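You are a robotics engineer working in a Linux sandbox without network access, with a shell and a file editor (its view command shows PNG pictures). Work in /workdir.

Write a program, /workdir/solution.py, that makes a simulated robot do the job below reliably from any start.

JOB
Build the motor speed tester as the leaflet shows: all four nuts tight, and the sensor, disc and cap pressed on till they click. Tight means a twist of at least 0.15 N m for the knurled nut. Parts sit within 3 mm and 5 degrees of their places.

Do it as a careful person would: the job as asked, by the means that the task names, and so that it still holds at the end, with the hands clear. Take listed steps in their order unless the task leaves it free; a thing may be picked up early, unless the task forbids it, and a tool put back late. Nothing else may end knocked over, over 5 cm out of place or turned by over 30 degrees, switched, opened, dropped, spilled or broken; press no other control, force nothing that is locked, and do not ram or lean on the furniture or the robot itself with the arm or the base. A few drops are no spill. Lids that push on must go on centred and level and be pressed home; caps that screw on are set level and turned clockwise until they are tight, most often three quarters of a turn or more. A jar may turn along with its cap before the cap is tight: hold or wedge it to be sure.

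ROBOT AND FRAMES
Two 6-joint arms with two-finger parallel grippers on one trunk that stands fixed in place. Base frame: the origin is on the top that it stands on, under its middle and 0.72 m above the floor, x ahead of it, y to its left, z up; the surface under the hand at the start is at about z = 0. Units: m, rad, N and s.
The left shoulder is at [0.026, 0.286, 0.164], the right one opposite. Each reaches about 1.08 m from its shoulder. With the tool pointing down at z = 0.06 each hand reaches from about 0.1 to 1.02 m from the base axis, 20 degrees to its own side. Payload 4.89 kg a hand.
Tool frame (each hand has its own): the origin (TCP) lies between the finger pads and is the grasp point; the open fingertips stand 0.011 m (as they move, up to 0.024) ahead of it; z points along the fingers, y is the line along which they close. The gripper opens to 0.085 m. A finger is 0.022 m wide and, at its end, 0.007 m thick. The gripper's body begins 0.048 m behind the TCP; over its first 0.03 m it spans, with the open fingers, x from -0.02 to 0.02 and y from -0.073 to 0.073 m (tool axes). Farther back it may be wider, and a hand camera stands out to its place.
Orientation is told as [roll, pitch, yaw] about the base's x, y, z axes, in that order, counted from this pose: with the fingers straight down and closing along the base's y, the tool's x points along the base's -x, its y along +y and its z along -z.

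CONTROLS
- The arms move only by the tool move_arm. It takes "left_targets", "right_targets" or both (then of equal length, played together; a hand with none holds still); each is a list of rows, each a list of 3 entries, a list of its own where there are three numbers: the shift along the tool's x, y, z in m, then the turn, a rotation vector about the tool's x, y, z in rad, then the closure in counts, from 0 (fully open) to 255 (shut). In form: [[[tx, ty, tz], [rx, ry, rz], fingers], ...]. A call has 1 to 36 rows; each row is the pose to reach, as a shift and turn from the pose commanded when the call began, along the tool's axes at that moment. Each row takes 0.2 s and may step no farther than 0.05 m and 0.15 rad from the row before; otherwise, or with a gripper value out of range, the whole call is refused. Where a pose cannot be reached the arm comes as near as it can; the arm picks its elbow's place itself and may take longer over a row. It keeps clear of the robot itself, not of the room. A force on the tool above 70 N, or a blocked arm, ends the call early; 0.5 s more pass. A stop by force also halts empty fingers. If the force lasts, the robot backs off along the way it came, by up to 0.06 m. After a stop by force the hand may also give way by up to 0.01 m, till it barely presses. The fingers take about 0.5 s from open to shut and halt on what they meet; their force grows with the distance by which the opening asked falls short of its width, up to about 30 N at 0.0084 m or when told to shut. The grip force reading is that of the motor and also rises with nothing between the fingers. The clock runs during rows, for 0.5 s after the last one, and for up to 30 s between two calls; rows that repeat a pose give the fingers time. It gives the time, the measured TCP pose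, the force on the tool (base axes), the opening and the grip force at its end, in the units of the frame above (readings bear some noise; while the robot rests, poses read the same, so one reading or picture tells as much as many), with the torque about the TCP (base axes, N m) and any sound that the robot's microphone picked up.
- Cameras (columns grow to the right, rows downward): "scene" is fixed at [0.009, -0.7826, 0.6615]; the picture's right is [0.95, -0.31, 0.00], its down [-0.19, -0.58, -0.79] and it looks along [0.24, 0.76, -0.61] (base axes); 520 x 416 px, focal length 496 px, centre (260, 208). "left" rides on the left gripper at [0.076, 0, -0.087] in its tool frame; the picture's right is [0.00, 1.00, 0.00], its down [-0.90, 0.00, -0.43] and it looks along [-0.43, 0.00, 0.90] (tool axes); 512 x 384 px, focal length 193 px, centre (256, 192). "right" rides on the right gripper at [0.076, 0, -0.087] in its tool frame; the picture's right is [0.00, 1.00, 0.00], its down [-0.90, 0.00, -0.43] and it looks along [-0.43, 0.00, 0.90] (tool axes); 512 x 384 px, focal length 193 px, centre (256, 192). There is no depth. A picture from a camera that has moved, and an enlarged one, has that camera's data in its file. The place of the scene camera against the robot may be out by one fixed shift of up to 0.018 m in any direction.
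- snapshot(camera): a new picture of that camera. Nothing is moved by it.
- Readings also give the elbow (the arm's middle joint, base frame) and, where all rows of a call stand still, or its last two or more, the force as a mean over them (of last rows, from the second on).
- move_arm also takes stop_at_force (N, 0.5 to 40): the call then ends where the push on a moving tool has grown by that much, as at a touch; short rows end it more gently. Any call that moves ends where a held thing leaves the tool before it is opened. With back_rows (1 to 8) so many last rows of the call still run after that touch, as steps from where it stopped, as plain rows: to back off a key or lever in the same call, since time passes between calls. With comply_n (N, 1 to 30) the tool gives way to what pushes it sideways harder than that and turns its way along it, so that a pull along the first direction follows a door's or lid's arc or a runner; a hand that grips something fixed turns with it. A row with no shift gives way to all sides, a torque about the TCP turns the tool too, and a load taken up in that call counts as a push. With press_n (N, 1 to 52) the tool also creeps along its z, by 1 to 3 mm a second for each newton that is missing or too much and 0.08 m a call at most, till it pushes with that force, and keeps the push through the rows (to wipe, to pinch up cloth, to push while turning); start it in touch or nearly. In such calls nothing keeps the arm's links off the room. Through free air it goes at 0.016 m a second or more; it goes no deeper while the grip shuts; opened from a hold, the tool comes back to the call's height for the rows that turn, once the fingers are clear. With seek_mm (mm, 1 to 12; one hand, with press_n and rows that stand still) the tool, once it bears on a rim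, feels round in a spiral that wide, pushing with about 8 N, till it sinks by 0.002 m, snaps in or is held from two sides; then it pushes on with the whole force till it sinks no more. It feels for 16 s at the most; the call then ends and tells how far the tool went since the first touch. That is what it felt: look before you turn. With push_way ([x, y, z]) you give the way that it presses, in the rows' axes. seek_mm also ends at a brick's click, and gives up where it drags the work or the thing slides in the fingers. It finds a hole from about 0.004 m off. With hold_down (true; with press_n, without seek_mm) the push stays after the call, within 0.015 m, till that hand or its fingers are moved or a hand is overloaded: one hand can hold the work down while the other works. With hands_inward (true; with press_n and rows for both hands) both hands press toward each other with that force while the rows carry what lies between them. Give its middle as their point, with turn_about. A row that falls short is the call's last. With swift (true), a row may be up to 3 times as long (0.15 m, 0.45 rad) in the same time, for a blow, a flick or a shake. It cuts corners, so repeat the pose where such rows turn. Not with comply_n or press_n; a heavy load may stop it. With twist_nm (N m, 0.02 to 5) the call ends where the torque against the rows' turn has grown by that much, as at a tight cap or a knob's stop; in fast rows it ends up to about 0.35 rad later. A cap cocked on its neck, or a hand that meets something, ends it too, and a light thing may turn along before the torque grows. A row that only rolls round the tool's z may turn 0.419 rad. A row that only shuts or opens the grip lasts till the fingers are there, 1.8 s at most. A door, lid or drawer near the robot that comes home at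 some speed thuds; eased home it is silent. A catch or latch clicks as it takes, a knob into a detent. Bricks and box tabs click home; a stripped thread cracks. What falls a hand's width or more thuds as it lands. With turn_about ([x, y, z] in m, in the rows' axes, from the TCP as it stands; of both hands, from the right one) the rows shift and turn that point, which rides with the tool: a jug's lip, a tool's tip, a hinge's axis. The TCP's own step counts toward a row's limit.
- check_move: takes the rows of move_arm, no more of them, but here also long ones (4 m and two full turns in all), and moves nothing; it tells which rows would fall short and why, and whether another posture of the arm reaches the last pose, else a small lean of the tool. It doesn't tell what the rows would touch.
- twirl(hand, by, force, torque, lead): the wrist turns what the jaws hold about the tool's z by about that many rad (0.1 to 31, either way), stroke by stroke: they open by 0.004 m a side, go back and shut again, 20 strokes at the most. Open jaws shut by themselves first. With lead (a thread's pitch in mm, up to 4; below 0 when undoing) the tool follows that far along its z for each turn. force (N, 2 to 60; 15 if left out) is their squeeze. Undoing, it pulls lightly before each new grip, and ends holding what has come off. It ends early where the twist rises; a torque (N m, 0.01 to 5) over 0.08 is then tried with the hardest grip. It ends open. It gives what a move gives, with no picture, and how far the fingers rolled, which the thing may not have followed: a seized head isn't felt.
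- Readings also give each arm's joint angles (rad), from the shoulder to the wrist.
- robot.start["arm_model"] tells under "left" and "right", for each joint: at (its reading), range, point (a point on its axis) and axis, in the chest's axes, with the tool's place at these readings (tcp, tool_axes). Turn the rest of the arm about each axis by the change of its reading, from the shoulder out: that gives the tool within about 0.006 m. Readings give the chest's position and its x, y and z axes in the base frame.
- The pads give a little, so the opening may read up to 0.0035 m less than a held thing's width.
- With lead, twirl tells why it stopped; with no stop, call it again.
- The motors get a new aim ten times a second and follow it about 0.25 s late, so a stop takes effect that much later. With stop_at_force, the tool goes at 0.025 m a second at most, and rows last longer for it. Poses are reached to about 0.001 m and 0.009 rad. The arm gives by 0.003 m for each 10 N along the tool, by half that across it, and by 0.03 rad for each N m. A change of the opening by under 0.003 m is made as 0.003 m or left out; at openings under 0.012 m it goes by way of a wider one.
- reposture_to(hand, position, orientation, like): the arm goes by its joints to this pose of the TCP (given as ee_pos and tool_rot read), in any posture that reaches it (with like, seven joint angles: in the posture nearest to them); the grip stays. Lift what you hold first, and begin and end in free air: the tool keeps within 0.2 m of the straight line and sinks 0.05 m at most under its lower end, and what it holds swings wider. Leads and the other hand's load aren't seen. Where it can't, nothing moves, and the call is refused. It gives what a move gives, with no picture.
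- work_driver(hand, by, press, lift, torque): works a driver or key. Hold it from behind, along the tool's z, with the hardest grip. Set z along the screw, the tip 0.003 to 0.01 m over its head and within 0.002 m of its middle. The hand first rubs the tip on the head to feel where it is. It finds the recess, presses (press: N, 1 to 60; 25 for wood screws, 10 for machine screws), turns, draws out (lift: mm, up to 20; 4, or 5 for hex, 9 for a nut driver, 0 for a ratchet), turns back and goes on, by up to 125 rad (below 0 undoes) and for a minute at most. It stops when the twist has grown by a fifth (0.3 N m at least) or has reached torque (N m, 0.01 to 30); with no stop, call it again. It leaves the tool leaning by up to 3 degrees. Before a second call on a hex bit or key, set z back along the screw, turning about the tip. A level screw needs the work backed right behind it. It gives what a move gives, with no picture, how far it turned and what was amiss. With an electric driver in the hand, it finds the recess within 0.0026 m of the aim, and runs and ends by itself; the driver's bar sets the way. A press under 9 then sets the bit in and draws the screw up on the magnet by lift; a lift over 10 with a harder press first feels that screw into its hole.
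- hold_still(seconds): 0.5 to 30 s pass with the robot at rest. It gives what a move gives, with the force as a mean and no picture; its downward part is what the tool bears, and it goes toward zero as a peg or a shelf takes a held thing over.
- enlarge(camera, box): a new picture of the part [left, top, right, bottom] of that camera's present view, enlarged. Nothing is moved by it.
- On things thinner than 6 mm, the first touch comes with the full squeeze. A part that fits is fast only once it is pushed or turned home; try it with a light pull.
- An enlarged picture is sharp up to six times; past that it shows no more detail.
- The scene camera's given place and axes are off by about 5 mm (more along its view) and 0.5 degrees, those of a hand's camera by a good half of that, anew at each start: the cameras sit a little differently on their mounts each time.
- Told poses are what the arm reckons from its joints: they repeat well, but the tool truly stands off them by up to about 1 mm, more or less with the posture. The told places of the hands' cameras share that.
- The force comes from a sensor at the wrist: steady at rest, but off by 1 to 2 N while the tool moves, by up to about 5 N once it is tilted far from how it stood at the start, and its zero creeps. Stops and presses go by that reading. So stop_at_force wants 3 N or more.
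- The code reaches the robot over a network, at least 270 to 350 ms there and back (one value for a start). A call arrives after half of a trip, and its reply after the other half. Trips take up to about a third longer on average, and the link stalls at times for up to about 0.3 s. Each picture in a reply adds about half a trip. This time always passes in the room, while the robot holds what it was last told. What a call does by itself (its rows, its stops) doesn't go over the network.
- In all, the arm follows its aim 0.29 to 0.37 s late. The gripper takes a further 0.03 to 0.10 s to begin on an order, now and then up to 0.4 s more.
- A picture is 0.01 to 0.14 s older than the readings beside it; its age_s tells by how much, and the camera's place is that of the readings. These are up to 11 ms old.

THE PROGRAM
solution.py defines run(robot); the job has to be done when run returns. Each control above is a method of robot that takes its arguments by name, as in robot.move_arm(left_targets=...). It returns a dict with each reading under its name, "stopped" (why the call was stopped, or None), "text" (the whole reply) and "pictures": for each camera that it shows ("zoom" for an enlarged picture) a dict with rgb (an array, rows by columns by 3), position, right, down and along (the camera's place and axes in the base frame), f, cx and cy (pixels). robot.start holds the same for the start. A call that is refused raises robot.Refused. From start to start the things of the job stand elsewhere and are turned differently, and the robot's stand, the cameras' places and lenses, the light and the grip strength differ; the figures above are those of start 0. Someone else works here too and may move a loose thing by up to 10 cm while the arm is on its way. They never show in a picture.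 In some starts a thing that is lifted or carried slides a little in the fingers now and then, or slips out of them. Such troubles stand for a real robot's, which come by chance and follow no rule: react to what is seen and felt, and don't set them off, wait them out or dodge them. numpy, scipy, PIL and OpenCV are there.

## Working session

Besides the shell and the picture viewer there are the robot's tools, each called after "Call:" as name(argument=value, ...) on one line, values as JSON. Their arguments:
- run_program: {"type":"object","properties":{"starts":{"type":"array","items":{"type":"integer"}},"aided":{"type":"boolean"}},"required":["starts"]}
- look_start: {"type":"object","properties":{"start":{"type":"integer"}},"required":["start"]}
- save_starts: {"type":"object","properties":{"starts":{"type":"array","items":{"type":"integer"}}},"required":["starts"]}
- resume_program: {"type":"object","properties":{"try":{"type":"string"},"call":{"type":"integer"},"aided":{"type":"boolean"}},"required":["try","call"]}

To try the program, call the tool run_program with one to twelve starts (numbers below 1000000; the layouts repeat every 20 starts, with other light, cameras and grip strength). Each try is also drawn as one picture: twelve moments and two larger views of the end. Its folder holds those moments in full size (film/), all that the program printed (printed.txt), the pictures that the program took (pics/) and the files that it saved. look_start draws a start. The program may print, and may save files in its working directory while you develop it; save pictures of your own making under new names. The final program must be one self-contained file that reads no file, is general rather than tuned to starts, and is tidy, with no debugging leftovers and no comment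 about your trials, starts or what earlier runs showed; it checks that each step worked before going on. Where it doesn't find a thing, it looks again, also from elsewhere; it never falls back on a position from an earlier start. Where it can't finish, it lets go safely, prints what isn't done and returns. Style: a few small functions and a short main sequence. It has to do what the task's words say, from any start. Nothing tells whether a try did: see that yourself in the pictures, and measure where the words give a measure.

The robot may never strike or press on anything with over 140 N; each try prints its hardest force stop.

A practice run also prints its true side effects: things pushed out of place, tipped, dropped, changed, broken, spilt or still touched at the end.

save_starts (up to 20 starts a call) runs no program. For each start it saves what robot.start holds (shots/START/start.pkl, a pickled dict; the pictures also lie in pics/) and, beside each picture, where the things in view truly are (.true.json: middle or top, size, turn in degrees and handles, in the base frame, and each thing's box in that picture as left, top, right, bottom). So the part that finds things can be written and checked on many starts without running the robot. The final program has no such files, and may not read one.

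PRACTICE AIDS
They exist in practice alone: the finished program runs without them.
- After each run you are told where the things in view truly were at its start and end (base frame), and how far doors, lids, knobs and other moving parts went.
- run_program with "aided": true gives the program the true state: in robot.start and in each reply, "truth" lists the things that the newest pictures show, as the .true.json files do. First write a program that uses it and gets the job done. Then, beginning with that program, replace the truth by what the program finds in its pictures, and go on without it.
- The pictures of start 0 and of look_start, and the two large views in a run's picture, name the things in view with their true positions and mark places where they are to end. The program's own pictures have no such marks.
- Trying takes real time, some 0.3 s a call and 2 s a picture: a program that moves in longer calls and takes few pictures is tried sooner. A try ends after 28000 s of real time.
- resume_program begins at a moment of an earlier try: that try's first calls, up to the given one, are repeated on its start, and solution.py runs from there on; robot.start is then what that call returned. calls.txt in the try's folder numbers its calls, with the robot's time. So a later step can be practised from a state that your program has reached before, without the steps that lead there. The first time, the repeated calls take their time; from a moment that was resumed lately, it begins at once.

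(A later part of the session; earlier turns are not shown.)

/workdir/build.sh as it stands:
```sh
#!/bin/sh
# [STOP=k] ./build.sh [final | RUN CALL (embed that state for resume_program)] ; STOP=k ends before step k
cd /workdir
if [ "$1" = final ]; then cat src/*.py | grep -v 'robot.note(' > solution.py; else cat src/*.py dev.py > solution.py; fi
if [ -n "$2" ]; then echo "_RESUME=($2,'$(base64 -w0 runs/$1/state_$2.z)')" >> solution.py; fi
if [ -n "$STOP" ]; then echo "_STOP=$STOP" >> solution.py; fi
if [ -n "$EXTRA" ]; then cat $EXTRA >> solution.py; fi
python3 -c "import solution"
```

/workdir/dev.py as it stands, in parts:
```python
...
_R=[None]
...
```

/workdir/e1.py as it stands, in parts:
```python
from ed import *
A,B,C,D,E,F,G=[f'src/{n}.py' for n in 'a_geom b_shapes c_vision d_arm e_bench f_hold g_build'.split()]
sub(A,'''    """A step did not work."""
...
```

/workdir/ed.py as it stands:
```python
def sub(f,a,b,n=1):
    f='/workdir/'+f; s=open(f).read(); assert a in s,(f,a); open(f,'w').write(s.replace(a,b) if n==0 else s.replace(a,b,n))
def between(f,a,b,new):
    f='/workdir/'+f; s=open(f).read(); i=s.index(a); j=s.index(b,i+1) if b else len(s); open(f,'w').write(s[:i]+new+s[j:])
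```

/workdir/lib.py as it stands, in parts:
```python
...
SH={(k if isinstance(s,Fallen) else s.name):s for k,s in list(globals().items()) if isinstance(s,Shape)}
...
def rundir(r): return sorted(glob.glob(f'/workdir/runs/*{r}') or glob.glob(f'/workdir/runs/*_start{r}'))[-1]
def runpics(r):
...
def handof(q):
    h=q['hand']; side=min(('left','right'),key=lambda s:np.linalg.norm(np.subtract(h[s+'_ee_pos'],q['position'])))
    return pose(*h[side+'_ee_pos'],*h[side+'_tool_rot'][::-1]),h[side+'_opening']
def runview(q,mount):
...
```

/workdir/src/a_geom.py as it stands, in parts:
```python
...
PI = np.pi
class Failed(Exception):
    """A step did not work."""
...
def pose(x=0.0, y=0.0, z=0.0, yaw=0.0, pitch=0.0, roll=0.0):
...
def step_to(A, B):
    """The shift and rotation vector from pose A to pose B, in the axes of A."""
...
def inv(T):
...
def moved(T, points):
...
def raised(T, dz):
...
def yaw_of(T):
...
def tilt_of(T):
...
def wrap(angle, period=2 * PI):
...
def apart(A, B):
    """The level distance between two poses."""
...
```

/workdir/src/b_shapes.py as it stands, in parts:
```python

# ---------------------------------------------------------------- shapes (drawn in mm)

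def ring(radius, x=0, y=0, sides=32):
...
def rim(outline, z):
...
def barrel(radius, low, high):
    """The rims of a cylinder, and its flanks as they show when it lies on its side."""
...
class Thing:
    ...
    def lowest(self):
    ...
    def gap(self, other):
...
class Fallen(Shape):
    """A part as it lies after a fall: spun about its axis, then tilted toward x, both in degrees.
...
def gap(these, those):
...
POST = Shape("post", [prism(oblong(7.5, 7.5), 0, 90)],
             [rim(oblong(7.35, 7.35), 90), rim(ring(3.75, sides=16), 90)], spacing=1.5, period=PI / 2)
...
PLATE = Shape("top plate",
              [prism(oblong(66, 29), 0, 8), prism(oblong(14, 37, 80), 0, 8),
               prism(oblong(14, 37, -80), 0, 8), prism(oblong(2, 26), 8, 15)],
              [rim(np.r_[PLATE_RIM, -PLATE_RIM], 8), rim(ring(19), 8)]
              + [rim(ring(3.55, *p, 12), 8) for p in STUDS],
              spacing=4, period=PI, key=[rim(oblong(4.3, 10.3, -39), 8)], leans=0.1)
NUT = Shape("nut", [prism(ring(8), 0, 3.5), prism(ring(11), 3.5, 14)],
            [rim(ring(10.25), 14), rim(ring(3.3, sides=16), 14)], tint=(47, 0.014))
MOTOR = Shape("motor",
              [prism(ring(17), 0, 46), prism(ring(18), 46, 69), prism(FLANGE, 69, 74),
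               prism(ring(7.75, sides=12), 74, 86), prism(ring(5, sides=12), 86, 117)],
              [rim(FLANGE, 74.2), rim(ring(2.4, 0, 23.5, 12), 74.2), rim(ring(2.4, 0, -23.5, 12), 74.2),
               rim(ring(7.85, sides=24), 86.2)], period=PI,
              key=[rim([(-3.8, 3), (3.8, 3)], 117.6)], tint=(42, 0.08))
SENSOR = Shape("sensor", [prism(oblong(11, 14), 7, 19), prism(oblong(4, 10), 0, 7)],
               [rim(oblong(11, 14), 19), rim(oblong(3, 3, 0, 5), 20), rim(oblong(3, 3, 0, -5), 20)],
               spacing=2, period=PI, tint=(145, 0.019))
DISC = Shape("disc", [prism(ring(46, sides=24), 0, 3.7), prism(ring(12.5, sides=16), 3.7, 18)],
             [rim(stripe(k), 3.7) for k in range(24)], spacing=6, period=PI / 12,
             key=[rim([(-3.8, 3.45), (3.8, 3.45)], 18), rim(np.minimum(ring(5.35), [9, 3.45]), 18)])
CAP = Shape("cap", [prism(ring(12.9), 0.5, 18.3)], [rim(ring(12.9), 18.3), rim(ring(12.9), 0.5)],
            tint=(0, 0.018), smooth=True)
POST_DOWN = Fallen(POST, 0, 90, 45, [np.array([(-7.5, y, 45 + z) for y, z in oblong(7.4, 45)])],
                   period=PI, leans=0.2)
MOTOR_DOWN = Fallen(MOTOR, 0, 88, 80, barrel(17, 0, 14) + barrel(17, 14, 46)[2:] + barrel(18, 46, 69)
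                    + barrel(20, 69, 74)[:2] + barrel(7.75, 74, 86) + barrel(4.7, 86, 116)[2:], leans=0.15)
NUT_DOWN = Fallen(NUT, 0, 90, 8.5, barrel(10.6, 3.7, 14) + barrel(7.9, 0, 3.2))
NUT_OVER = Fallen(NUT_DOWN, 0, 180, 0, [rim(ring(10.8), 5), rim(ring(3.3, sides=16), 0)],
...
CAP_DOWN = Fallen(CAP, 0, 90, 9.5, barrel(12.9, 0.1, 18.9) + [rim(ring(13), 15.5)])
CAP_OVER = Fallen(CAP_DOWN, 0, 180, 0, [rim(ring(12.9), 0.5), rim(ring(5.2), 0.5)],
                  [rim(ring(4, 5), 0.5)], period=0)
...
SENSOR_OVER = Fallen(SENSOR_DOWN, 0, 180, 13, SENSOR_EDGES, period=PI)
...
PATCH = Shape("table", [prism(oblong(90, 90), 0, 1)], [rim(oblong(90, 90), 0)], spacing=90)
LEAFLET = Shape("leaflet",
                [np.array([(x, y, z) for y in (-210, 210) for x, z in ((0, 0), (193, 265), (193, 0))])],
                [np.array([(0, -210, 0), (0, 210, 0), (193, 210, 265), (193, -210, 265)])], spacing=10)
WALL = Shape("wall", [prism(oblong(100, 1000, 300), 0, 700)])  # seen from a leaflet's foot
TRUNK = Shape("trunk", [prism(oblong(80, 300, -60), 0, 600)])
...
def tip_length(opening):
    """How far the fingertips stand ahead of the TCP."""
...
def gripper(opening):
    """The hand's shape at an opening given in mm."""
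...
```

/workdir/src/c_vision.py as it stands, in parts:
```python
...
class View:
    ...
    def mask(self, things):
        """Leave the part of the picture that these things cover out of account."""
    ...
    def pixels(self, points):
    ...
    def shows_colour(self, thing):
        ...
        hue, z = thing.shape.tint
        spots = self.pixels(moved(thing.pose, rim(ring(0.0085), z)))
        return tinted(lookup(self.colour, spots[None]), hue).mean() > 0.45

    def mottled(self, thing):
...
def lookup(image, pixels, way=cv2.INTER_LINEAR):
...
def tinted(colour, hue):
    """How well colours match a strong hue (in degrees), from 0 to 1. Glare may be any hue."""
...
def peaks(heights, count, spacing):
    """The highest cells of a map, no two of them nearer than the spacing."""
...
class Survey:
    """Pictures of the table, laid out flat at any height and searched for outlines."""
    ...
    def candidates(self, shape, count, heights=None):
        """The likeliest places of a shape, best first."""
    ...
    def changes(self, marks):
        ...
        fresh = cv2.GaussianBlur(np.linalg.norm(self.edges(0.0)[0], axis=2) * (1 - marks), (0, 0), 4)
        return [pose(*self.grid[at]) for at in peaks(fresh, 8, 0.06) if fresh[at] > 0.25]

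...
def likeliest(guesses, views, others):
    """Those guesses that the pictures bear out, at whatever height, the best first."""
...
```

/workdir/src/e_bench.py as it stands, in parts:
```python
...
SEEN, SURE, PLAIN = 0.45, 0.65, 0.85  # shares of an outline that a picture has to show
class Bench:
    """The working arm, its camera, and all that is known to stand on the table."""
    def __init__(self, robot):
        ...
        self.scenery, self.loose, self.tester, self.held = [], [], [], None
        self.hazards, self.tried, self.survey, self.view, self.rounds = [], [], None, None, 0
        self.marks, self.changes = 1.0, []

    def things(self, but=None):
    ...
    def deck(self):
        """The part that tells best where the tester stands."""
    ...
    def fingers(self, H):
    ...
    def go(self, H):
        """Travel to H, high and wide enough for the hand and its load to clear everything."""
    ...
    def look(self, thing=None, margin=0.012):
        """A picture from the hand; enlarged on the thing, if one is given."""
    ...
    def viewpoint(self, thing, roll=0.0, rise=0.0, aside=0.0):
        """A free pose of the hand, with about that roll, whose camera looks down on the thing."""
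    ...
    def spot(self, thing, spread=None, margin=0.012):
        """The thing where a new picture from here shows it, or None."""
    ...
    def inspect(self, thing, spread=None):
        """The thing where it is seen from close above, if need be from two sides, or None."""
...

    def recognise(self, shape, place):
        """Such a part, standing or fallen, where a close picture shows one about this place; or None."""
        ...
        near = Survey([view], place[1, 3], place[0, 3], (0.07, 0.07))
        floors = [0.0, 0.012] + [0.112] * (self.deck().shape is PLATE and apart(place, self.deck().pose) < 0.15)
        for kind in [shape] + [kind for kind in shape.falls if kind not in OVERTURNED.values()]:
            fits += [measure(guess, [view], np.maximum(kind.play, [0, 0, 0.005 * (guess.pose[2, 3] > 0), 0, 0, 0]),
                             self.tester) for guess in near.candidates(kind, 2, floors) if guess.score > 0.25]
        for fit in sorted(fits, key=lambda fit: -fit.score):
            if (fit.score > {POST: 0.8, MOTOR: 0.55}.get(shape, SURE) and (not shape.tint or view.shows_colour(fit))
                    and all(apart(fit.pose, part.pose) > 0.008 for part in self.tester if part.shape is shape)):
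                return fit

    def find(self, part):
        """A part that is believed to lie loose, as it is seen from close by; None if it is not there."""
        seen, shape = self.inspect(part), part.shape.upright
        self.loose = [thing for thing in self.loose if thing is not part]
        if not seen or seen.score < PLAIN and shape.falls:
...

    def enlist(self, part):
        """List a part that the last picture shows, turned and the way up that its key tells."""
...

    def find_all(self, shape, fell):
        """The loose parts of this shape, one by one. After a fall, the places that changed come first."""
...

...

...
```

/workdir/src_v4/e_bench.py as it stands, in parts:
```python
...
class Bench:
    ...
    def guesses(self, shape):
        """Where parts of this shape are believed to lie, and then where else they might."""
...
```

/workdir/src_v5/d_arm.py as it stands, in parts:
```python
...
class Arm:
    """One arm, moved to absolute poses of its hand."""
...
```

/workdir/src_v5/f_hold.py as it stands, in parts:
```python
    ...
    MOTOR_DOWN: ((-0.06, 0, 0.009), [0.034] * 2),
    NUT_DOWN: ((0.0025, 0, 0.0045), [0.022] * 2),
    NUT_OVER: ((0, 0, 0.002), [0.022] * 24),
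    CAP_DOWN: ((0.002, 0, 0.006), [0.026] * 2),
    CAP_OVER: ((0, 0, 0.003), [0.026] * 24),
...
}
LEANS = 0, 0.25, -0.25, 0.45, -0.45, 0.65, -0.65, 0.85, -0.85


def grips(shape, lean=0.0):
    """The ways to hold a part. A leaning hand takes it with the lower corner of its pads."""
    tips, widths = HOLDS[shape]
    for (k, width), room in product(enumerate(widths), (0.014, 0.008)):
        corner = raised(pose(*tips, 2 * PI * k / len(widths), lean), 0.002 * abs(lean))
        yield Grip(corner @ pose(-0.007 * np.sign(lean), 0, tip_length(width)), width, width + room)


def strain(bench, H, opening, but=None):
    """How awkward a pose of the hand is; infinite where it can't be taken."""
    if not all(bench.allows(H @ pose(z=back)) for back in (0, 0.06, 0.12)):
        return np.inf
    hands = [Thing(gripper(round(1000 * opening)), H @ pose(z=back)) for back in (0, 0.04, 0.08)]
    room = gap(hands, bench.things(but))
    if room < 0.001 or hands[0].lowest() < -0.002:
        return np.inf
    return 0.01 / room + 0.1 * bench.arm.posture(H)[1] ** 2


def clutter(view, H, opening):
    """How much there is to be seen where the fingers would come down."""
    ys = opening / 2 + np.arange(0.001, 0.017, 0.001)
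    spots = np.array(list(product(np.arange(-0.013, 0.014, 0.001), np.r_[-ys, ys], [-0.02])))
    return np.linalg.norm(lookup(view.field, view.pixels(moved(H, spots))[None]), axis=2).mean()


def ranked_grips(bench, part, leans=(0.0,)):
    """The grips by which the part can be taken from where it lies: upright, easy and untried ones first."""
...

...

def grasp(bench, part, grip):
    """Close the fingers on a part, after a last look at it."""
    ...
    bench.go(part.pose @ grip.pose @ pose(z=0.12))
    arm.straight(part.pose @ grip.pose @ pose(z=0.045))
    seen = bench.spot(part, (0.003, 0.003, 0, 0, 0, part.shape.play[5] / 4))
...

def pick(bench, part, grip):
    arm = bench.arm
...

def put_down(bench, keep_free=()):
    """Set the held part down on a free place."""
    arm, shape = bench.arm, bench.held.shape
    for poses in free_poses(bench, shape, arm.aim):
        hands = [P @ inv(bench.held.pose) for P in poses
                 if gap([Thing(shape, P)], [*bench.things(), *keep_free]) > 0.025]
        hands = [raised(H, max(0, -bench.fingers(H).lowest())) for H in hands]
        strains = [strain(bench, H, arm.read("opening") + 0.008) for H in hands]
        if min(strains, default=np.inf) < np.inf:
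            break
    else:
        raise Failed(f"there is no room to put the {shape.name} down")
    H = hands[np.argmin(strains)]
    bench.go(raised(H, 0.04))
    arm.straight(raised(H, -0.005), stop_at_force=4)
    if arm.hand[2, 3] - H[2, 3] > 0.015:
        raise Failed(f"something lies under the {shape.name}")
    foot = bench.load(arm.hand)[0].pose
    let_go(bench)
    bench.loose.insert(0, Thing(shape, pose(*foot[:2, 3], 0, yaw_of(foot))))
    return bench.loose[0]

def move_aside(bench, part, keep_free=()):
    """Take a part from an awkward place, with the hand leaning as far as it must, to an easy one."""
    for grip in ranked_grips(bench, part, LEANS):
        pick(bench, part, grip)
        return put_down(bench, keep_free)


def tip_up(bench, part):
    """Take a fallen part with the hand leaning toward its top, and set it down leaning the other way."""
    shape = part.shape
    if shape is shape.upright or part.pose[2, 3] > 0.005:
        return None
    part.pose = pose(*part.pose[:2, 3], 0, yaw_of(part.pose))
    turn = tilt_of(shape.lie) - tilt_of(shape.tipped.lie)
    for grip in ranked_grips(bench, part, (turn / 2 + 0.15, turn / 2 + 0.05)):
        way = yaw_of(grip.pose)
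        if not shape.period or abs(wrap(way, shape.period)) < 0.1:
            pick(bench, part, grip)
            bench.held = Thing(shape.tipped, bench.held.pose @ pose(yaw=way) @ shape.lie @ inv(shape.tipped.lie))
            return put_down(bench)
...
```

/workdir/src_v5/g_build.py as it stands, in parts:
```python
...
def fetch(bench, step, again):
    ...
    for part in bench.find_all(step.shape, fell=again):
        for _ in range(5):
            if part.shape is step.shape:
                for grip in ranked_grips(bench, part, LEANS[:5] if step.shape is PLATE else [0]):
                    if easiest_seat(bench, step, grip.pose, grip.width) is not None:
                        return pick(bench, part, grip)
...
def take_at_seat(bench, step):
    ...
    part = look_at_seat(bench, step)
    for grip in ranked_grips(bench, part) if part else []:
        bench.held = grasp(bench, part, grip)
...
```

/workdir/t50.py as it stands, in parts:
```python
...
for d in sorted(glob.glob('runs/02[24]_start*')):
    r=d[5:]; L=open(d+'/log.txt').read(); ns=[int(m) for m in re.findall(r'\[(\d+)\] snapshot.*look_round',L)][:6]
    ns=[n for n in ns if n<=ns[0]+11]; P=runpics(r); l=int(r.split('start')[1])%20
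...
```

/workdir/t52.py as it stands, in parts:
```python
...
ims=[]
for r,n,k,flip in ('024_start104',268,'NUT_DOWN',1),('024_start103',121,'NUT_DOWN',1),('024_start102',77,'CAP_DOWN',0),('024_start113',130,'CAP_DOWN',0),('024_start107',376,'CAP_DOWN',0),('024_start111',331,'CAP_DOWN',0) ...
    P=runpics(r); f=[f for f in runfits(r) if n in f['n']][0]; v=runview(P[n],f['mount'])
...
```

View /workdir/pics/g.png

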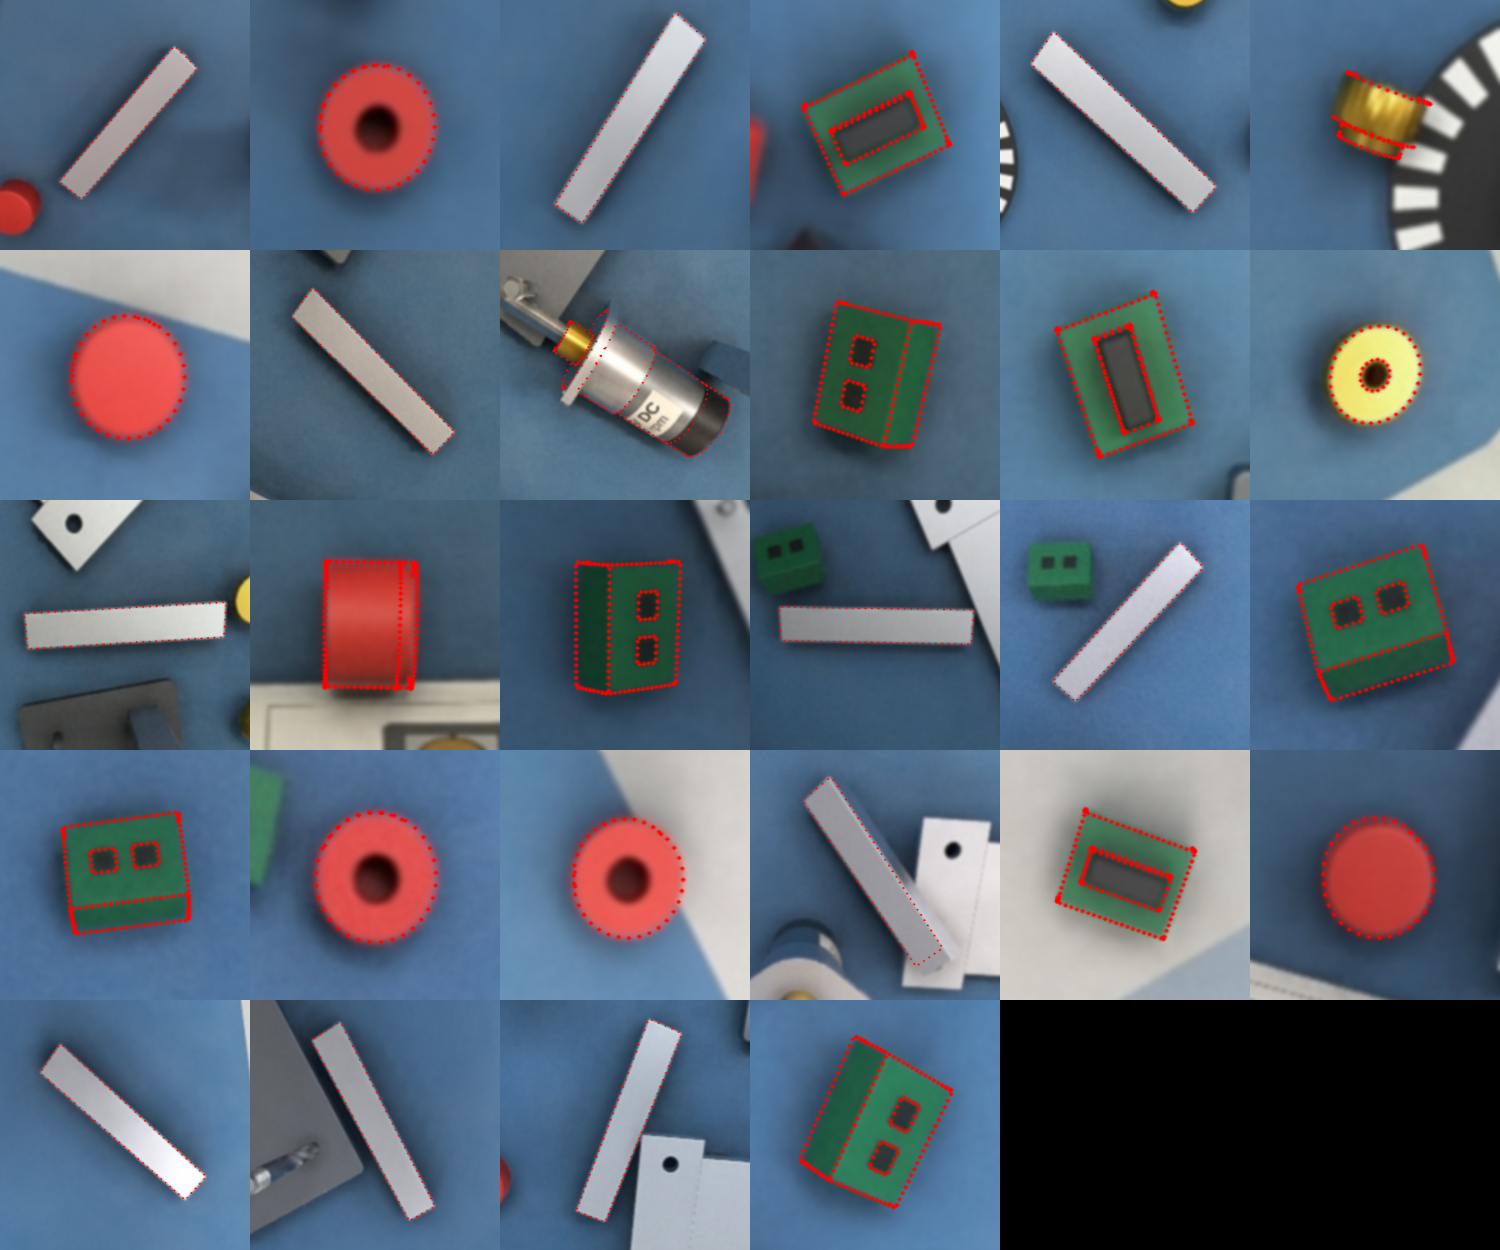

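```bash
cd /workdir && python3 - <<'E'
from ed import *
A,B,C,D,E,F,G=[f'src/{n}.py' for n in 'a_geom b_shapes c_vision d_arm e_bench f_hold g_build'.split()]
sub(C,'''        spots = self.pixels(moved(thing.pose, rim(ring(0.0085), z)))
        return tinted(lookup(self.colour, spots[None]), hue).mean() > 0.45
''','''        spots = self.pixels(moved(thing.pose, [rim(ring(radius), z) for radius in (0.005, 0.007, 0.009)]))
        return tinted(lookup(self.colour, spots), hue).mean(1).max() > 0.45
''')
sub(B,'''NUT_DOWN = Fallen(''','''NUT_LEANING = Fallen(NUT, 0, 49, 8.5, barrel(10.5, 3.7, 14) + [rim(ring(3.3, sides=16), 14)])
NUT_DOWN = Fallen(''')
sub(C,'''        return [pose(*self.grid[at]) for at in peaks(fresh, 8, 0.06) if fresh[at] > 0.25]''',
'''        fresh *= np.all(abs(self.grid - self.grid.mean((0, 1))) < (0.27, 0.43), axis=2)
        return [pose(*self.grid[at]) for at in peaks(fresh, 8, 0.06) if fresh[at] > 0.25]''')
between(E,'    def recognise(self','    def enlist(self','''    def picture(self, thing, aside=0.0):
        self.go(self.viewpoint(thing, aside=aside))
        self.view = self.look(thing, 0.02)
        return self.view

    def recognise(self, shape, place):
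        """Such a part, standing or fallen, where close pictures show one about this place; or None."""
        view = self.picture(Thing(PATCH, pose(*place[:2, 3])))
        over_plate = self.deck().shape is PLATE and apart(place, self.deck().pose) < 0.15
        near = Survey([view], place[1, 3], place[0, 3], (0.07, 0.07))
        rough = [fit for fit in likeliest(near.guesses(shape, [0.0, 0.012] + [0.112] * over_plate), [view], self.tester)
                 if all(apart(fit.pose, part.pose) > 0.008 for part in self.tester if part.shape is shape)]
        while rough and rough[0].score > 0.6:
            here = [fit for fit in rough if apart(fit.pose, rough[0].pose) < 0.02]
            rough = [fit for fit in rough if fit not in here]
            views = [self.picture(here[0], aside) for aside in (0.04, -0.04)]
            for fit in likeliest(here[:5], views, self.tester)[:1]:
                if fit.score > (PLAIN if shape is POST else 0.6):
                    if fit.pose[2, 3] < 0.003 and tilt_of(fit.pose) < 0.07:
                        fit.pose = pose(*fit.pose[:2, 3], 0, yaw_of(fit.pose))
                    return self.enlist(fit)

    def find(self, part):
        """A part that is believed to lie loose, as it is seen from close by; None if it is not there."""
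        self.loose = [thing for thing in self.loose if thing is not part]
        with suppress(OutOfReach):
            seen, shape = self.inspect(part), part.shape.upright
            if seen and (seen.score > PLAIN or not shape.falls):
                return self.enlist(seen)
            return self.recognise(shape, part.pose)

''')
between(E,'    def find_all(self',None,'''    def strays(self, shape):
        """The parts of this shape that lie where the table has changed, or on the tester."""
        for place in self.changes + [self.deck().pose @ pose(x) for x in (-0.05, 0.05)]:
            with suppress(OutOfReach):
                yield self.recognise(shape, place)

    def find_all(self, shape, fell):
        """The loose parts of this shape, one by one. After a fall, the places that changed come first."""
        def others():
            yield from (self.find(guess) for guess in self.survey.candidates(shape, 3) if guess.score > 0.3)

        known = (self.find(part) for part in list(self.loose) if part.shape.upright is shape)
        strays = self.strays(shape)
        return filter(None, chain(strays, known, others()) if fell else chain(known, others(), strays))
''')
E
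grep -n "def inspect" -A8 src/e_bench.py; grep -h "## M inspect" runs/022_start*/log.txt | awk '{print $5,$(NF-7)}' | sed 's/<//;s/>//' | grep -v "^top\|^base" | python3 -c "
import sys,collections,numpy as np
d=collections.defaultdict(list)
for l in sys.stdin:
    a,b=l.split()
    if b[0]=='s': d[a].append(float(b[1:]))
for k,v in d.items(): print(k,len(v),np.sort(v)[[0,len(v)//20,len(v)//10,len(v)//5,len(v)//2]])"
```

```text
100:    def inspect(self, thing, spread=None):
101-        """The thing where it is seen from close above, if need be from two sides, or None."""
102-        for roll, aside in (0, 0), (1.6, 0.04):
103-            self.go(self.viewpoint(thing, roll, aside=aside))
104-            if seen := self.spot(thing, spread, 0.03 if thing.shape.radius < 0.04 else 0.012):
105-                return seen
106-
107-    def place_tester(self, deck):
108-        """Move the whole tester along with its deck."""
post 93 [0.14 0.25 0.94 0.98 1.  ]
nut 90 [0.19 0.29 0.31 0.62 0.81]
motor 30 [0.   0.08 0.08 0.17 0.85]
sensor 27 [0.   0.   0.   0.22 1.  ]
disc 14 [0.94 0.94 0.97 1.   1.  ]
cap 14 [0.78 0.78 0.95 0.97 1.  ]
```

```bash
cd /workdir && python3 - <<'E'
from ed import *
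A,B,C,D,E,F,G=[f'src/{n}.py' for n in 'a_geom b_shapes c_vision d_arm e_bench f_hold g_build'.split()]
between(E,'        over_plate = self.deck()','                if fit.score > (PLAIN','''        floors = [0.0, 0.012] + [0.112] * (self.deck().shape is PLATE and apart(place, self.deck().pose) < 0.15)
        guesses = Survey([view], place[1, 3], place[0, 3], (0.07, 0.07)).guesses(shape, floors)
        rough = [fit for fit in likeliest(guesses, [view], self.tester)
                 if all(apart(fit.pose, part.pose) > 0.008 for part in self.tester if part.shape is shape)]
        while rough:
            first = max(rough, key=lambda fit: fit.score - 5 * apart(fit.pose, place))
            here = [fit for fit in rough if apart(fit.pose, first.pose) < 0.02]
            rough = [fit for fit in rough if fit not in here]
            if here[0].score < (0.7 if shape is POST else 0.55):
                continue
            views = [self.picture(here[0], aside) for aside in (0.04, -0.04)]
            for fit in likeliest(here[:5], views, self.tester)[:1]:
''')
sub(F,'''    NUT_DOWN: ((0.0025, 0, 0.0045), [0.022] * 2),''','''    NUT_LEANING: ((0, 0, 0.004), [0.022] * 2),
    NUT_DOWN: ((0.001, 0, 0.0045), [0.022, 0.014] * 2),''')
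sub(F,'CAP_DOWN: ((0.002, 0, 0.006), [0.026] * 2),','CAP_DOWN: ((0.001, 0, 0.006), [0.026, 0.019] * 2),')
between(F,'LEANS = 0,','def strain(','''LEANS = 0, 0.25, -0.25, 0.45, -0.45, 0.65, -0.65, 0.85, -0.85
SHIFTS = {POST_DOWN: (0, 0.017, -0.017, 0.034, -0.034), MOTOR_DOWN: (0, 0.015, 0.03, -0.012)}


def grips(shape, lean=0.0):
    """The ways to hold a part. A leaning hand takes it with the lower corner of its pads."""
    tips, widths = HOLDS[shape]
    for (k, width), room in product(enumerate(widths), (0.014, 0.008)):
        corner = raised(pose(*tips, 2 * PI * k / len(widths), lean), 0.002 * abs(lean))
        yield Grip(corner @ pose(-0.007 * np.sign(lean), 0, tip_length(width)), width, width + room)


def shifted_grips(shape):
    """Upright grips beside the middle, for a part that lies close to something else."""
    if shape in SHIFTS:
        return [replace(grip, pose=pose(x) @ grip.pose) for grip in grips(shape) for x in SHIFTS[shape][1:]]
    return [replace(grip, pose=grip.pose @ pose(x)) for grip in grips(shape) for x in (0.007, -0.007)]


def tipping_grips(shape):
    """The grips of a hand that leans toward a fallen part's top, and will set it down leaning back."""
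    half = (tilt_of(shape.lie) - tilt_of(shape.tipped.lie)) / 2
    return [grip for lean in (half + 0.15, half + 0.05) for grip in grips(shape, lean)
            if not shape.period or abs(wrap(yaw_of(grip.pose), shape.period)) < 0.1]


''')
sub(F,"SHIFTS = {POST_DOWN: (0, 0.017, -0.017, 0.034, -0.034), MOTOR_DOWN: (0, 0.015, 0.03, -0.012)}","SHIFTS = {POST_DOWN: (0.017, -0.017, 0.034, -0.034), MOTOR_DOWN: (0.015, 0.03, -0.012)}")
sub(F,"SHIFTS[shape][1:]","SHIFTS[shape]")
between(F,'def ranked_grips(','def grasp(','''def ranked_grips(bench, part, *choices):
    """The grips by which the part can be taken from where it lies; of each choice, easy and untried ones first."""
    def cost(grip):
        H = part.pose @ grip.pose
        return (strain(bench, H, grip.opening, part) + 8 * clutter(bench.view, H, grip.opening)
                + 0.006 / (grip.opening - grip.width))

    for choice in choices:
        options = sorted(((cost(grip), grip) for grip in choice), key=lambda pair: pair[0])
        yield from (grip for price, grip in options if price < np.inf)


''')
E
python3 - <<'E'
print(open('/workdir/src/f_hold.py').read().count('tried'))
E
```

```text
2
```

```bash
cd /workdir && python3 - <<'E'
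from ed import *
A,B,C,D,E,F,G=[f'src/{n}.py' for n in 'a_geom b_shapes c_vision d_arm e_bench f_hold g_build'.split()]
between(F,'def ranked_grips(','def pick(','''def ranked_grips(bench, part, *choices):
    """The grips that can take the part from where it lies and have not failed there; of each choice, easy ones first."""
    def cost(grip):
        H = part.pose @ grip.pose
        for failed in bench.failed:
            miss = abs(step_to(H, failed.pose))
            if grip.opening == failed.opening and miss[:3].max() < 0.004 and miss[3:].max() < 0.1:
                return np.inf
        return (strain(bench, H, grip.opening, part) + 8 * clutter(bench.view, H, grip.opening)
                + 0.006 / (grip.opening - grip.width))

    for choice in choices:
        options = sorted(((cost(grip), grip) for grip in choice), key=lambda pair: pair[0])
        yield from (grip for price, grip in options if price < np.inf)


def grasp(bench, part, grip):
    """Close the fingers on a part, after a last look at it."""
    arm = bench.arm
    arm.opening = grip.opening
    bench.failed.append(replace(grip, pose=part.pose @ grip.pose))
    bench.go(part.pose @ grip.pose @ pose(z=0.12))
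    arm.straight(part.pose @ grip.pose @ pose(z=0.045), stop_at_force=40)
    seen = bench.spot(part, (0.003, 0.003, 0, 0, 0, part.shape.play[5] / 4))
    if not seen:
        raise Failed(f"the {part.shape.name} is no longer there")
    H = seen.pose @ grip.pose
    arm.straight(H @ pose(z=0.035))
    if not arm.straight(H, stop_at_force=6) and step_to(H, arm.hand)[2] > 0.002:
        raise Failed("something is in the fingers' way")
    arm.set_fingers(0)
    if abs(arm.read("opening") - grip.width) > 0.003:
        raise Failed(f"the fingers did not close on the {part.shape.name}")
    bench.failed.pop()
    x, _, z = step_to(arm.hand, H)[:3]
    return Thing(part.shape, pose(x, 0, z) @ inv(grip.pose), pivot=grip.pose)


''')
sub(F,"pose(z=0.045), stop_at_force=40)","pose(z=0.045))")
sub(E,"self.tried,","self.failed,")
between(F,'def put_down(','    bench.go(raised(H, 0.04))','''def put_down(bench, keep_free=()):
    """Set the held part down on a free place; a fallen one so that it can be tipped up from there."""
    arm, shape = bench.arm, bench.held.shape
    onward = tipping_grips(shape) if shape is not shape.upright else []

    def options():
        for poses in free_poses(bench, shape, arm.aim):
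            poses = [P for P in poses if gap([Thing(shape, P)], [*bench.things(), *keep_free]) > 0.025]
            hands = [P @ inv(bench.held.pose) for P in poses]
            hands = [raised(H, max(0, -bench.fingers(H).lowest())) for H in hands]
            strains = [strain(bench, H, arm.read("opening") + 0.008) for H in hands]
            for k in np.argsort(strains):
                if strains[k] < np.inf and (not onward or any(strain(bench, poses[k] @ grip.pose, grip.opening) < 1.2
                                                              for grip in onward[::4])):
                    yield hands[k]

    H = next(options(), None)
    if H is None:
        raise Failed(f"there is no room to put the {shape.name} down")
''')
between(F,'def move_aside(','# ------------','''def move_aside(bench, part, keep_free=()):
    """Take a part from an awkward place, with the hand leaning as far as it must, to an easy one."""
    upright, *leaning = (grips(part.shape, lean) for lean in LEANS)
    for grip in ranked_grips(bench, part, upright, shifted_grips(part.shape), *leaning):
        pick(bench, part, grip)
        return put_down(bench, keep_free)


def tip_up(bench, part):
    """Turn a fallen part back toward upright, by a quarter turn at the most."""
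    shape = part.shape
    for grip in ranked_grips(bench, part, tipping_grips(shape)) if shape is not shape.upright else []:
        pick(bench, part, grip)
        tipped = pose(yaw=yaw_of(grip.pose)) @ shape.lie @ inv(shape.tipped.lie)
        bench.held = Thing(shape.tipped, bench.held.pose @ tipped)
        return put_down(bench)


''')
sub(G,'''        for _ in range(5):
            if part.shape is step.shape:
                for grip in ranked_grips(bench, part, LEANS[:5] if step.shape is PLATE else [0]):
''','''        for _ in range(8):
            if part.shape is step.shape:
                leans = LEANS[:5] if step.shape is PLATE else [0]
                for grip in ranked_grips(bench, part, *(grips(part.shape, lean) for lean in leans)):
''')
sub(G,"ranked_grips(bench, part) if part else []","ranked_grips(bench, part, grips(step.shape)) if part else []")
E
grep -n "ranked_grips\|tried" src/*.py
```

```text
src/f_hold.py:79:def ranked_grips(bench, part, *choices):
src/f_hold.py:194:    for grip in ranked_grips(bench, part, upright, shifted_grips(part.shape), *leaning):
src/f_hold.py:202:    for grip in ranked_grips(bench, part, tipping_grips(shape)) if shape is not shape.upright else []:
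src/g_build.py:57:                for grip in ranked_grips(bench, part, *(grips(part.shape, lean) for lean in leans)):
src/g_build.py:145:    for grip in ranked_grips(bench, part, grips(step.shape)) if part else []:
```

```bash
cd /workdir && cat > x_fall2.py <<'E'
ATTEMPTS=3
_NM={POST:'square post',NUT:'knurled nut',SENSOR:'speed sensor',CAP:'shaft cap',MOTOR:'test motor',DISC:'striped disc',PLATE:'top plate'}
def _tr(shape): return [(t['centre'],t['tilt']) for t in _R[0].truth if t['name']==_NM[shape]]
_P0={POST:.35,PLATE:.5,NUT:.5}; _DROP=[None]; _DONE=[]; _DICE=[None]
def tighten(bench,step): bench.arm.hear(bench.robot.twirl(hand=bench.arm.side,by=3,torque=.25,lead=1.0))
def turned_posts(bench): return []
_travel=Arm.travel
def _trav(s,path):
    if _DROP[0] is None: return _travel(s,path)
    shape,_DROP[0]=_DROP[0],None
    k=int(_DICE[0].integers(1,len(path)+1)); k0=max(0,k-20); s.follow(path[:k0])
    part=(path+path[-1:]*3)[k0:k+3]; rows=s.rows(part); w=s.read('opening')+.012
    for row in rows[s.side+'_targets'][k-k0:]: row[2]=int(255*(1-min(w,.085)/.085))
    s.opening=min(w,.085); r=s.robot.move_arm(**rows); s.reply=r; s.aim=s.hand
    _R[0].note('DROPPED',shape.name,f'{k}/{len(path)}',s.hand[:3,3].round(3)); _B[0].held=None; raise Failed('let fall')
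Arm.travel=_trav
_lu=line_up; _B=[None]
def line_up(bench,step):
    if step not in _DONE:
        _DONE.append(step)
        if _DICE[0].random()<_P0.get(step.shape,.7): _DROP[0]=step.shape
    return _lu(bench,step)
def _run(robot):
    bench,todo,begun,mishaps=Bench(robot),list(STEPS),[],0; _B[0]=bench
    _DICE[0]=np.random.default_rng(int(robot.start['pictures']['scene']['rgb'].sum())%99991)
    while todo and len(begun)<50:
        try:
            get_ready(bench,todo[0],mishaps)
            if mishaps: robot.note('LANDED',todo[0].shape.name,_tr(todo[0].shape),'changes',[(P[:2,3]*1000).round().tolist() for P in bench.changes])
            if not begun and not bench.held: gather(bench)
            begun.append(todo[0]); fit(bench,todo[0],again=begun.count(todo[0])>1)
            robot.note('FITTED',todo[0].shape.name,mishaps); todo,mishaps=todo[1:],0
        except (Failed,robot.Refused) as e:
            _DROP[0]=None; robot.note('ERR',todo[0].shape.name,e); mishaps+=1
            if mishaps>ATTEMPTS:
                lost=todo.pop(0).shape; robot.note('LOST',lost.name); mishaps=1
                if lost is PLATE: break
                if lost in(MOTOR,DISC): todo=[s for s in todo if s.shape is SENSOR]
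    withdraw(bench)
E
EXTRA=x_fall2.py ./build.sh
cat > t53.py <<'E'
from t30 import *
for k,s in SH.items():
    if isinstance(s,Fallen):
        out=[]
        for g in tipping_grips(s)[::2][:1]+tipping_grips(s)[::2][-1:]:
            hand=Thing(gripper(round(g.opening*1000)),g.pose); shut=Thing(gripper(round(g.width*1000)),g.pose)
            held=inv(g.pose)@pose(yaw=yaw_of(g.pose))@s.lie@inv(s.tipped.lie); H=inv(held)
            out.append((round(hand.lowest()*1000,1),round(shut.lowest()*1000,1),round(hand.gap(Thing(s,pose()))*1000,1),'put',round(Thing(gripper(round(g.width*1000)),H).lowest()*1000,1),round(tilt_of(H),2)))
        print(k,np.array(out,object).tolist())
# put_down timing
class Done(Exception): pass
for l in 3,13,14:
    b=mkbench(l); import re
    r={3:'024_start103',13:'024_start113',14:'024_start114'}[l]; L=open(rundir(r)+'/log.txt').read(); P=runpics(r)
    ns=[int(m) for m in re.findall(r'\[(\d+)\] snapshot.*look_round',L)][:6]; vs=[runview(P[n],np.zeros(6)) for n in ns]
    for v in vs: v.mask(v.cover)
    b.survey=Survey(vs,b.middle); b.scenery=[t for t in b.scenery if t.shape is LEAFLET]+[Thing(WALL,pose(.53 if l!=4 else .48)),Thing(TRUNK,pose())]+b.idle.body(pose(*b.idle.shoulder[:2],.35,-1.4*b.idle.sign)@pose(.485-.065*b.idle.sign))
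    def go(H): raise Done(H)
    b.go=go
    for s in CAP_DOWN,CAP_OVER,MOTOR_DOWN,POST_DOWN,SENSOR_OVER,PLATE:
        g=next(grips(s)); b.held=Thing(s,inv(g.pose)); b.arm.aim=pose(.2,b.middle+.25,.15); b.arm.reply=dict(b.arm.reply); b.arm.reply[b.arm.side+'_opening']=g.width; b.arm.opening=0; t0=time.time()
        try: put_down(b)
        except Done as e: Q=e.args[0]@b.held.pose; print(l,s.name,Q[:2,3].round(3),round(np.degrees(yaw_of(Q))),round(time.time()-t0,1))
        except Failed as e: print(l,s.name,e,round(time.time()-t0,1))
E
python3 t53.py | sed 's/np.float64//g'
```

```text
POST_DOWN [[(1.0), (0.7), (6.8), 'put', (34.3), (0.64)], [(1.1), (0.7), (7.0), 'put', (32.9), (0.74)]]
MOTOR_DOWN [[(8.8), (7.7), (2.3), 'put', (9.3), (0.62)], [(9.0), (7.7), (4.8), 'put', (7.9), (0.72)]]
NUT_LEANING [[(3.9), (3.0), (6.9), 'put', (-0.7), (0.28)], [(4.1), (3.1), (6.9), 'put', (-2.5), (0.38)]]
NUT_DOWN [[(3.8), (3.2), (6.9), 'put', (-1.2), (0.64)], [(3.9), (3.2), (6.9), 'put', (-2.6), (0.74)]]
NUT_OVER [[(1.3), (0.7), (6.9), 'put', (0.4), (0.64)], [(1.4), (0.7), (7.0), 'put', (-1.0), (0.74)]]
CAP_DOWN [[(6.5), (4.7), (7.1), 'put', (-0.2), (0.64)], [(6.8), (4.7), (7.0), 'put', (-1.6), (0.74)]]
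CAP_OVER [[(3.5), (1.7), (7.0), 'put', (2.3), (0.64)], [(3.8), (1.7), (7.1), 'put', (0.9), (0.74)]]
SENSOR_LEANING [[(5.4), (4.1), (7.0), 'put', (4.4), (0.2)], [(5.6), (4.2), (7.0), 'put', (2.5), (0.3)]]
SENSOR_DOWN [[(4.5), (3.7), (7.0), 'put', (2.3), (0.64)], [(4.7), (3.7), (7.0), 'put', (0.9), (0.74)]]
SENSOR_STEEP [[(8.8), (7.9), (7.0), 'put', (4.1), (0.32)], [(9.0), (8.1), (7.0), 'put', (2.3), (0.42)]]
SENSOR_ON_END [[(7.3), (6.7), (7.0), 'put', (2.3), (0.64)], [(7.4), (6.7), (7.0), 'put', (0.9), (0.74)]]
SENSOR_OVER [[(2.5), (1.7), (7.0), 'put', (0.3), (0.64)], [(2.7), (1.7), (7.0), 'put', (-1.1), (0.74)]]
3 cap there is no room to put the cap down 2.8
3 cap there is no room to put the cap down 3.7
3 motor there is no room to put the motor down 0.4
3 post there is no room to put the post down 0.8
3 sensor there is no room to put the sensor down 2.4
3 top plate there is no room to put the top plate down 0.1
13 cap there is no room to put the cap down 2.9
13 cap there is no room to put the cap down 5.1
13 motor there is no room to put the motor down 0.9
13 post there is no room to put the post down 1.2
13 sensor there is no room to put the sensor down 4.4
13 top plate there is no room to put the top plate down 0.1
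14 cap there is no room to put the cap down 4.0
14 cap there is no room to put the cap down 5.6
14 motor there is no room to put the motor down 0.8
14 post there is no room to put the post down 1.4
14 sensor there is no room to put the sensor down 5.0
14 top plate there is no room to put the top plate down 0.1
```

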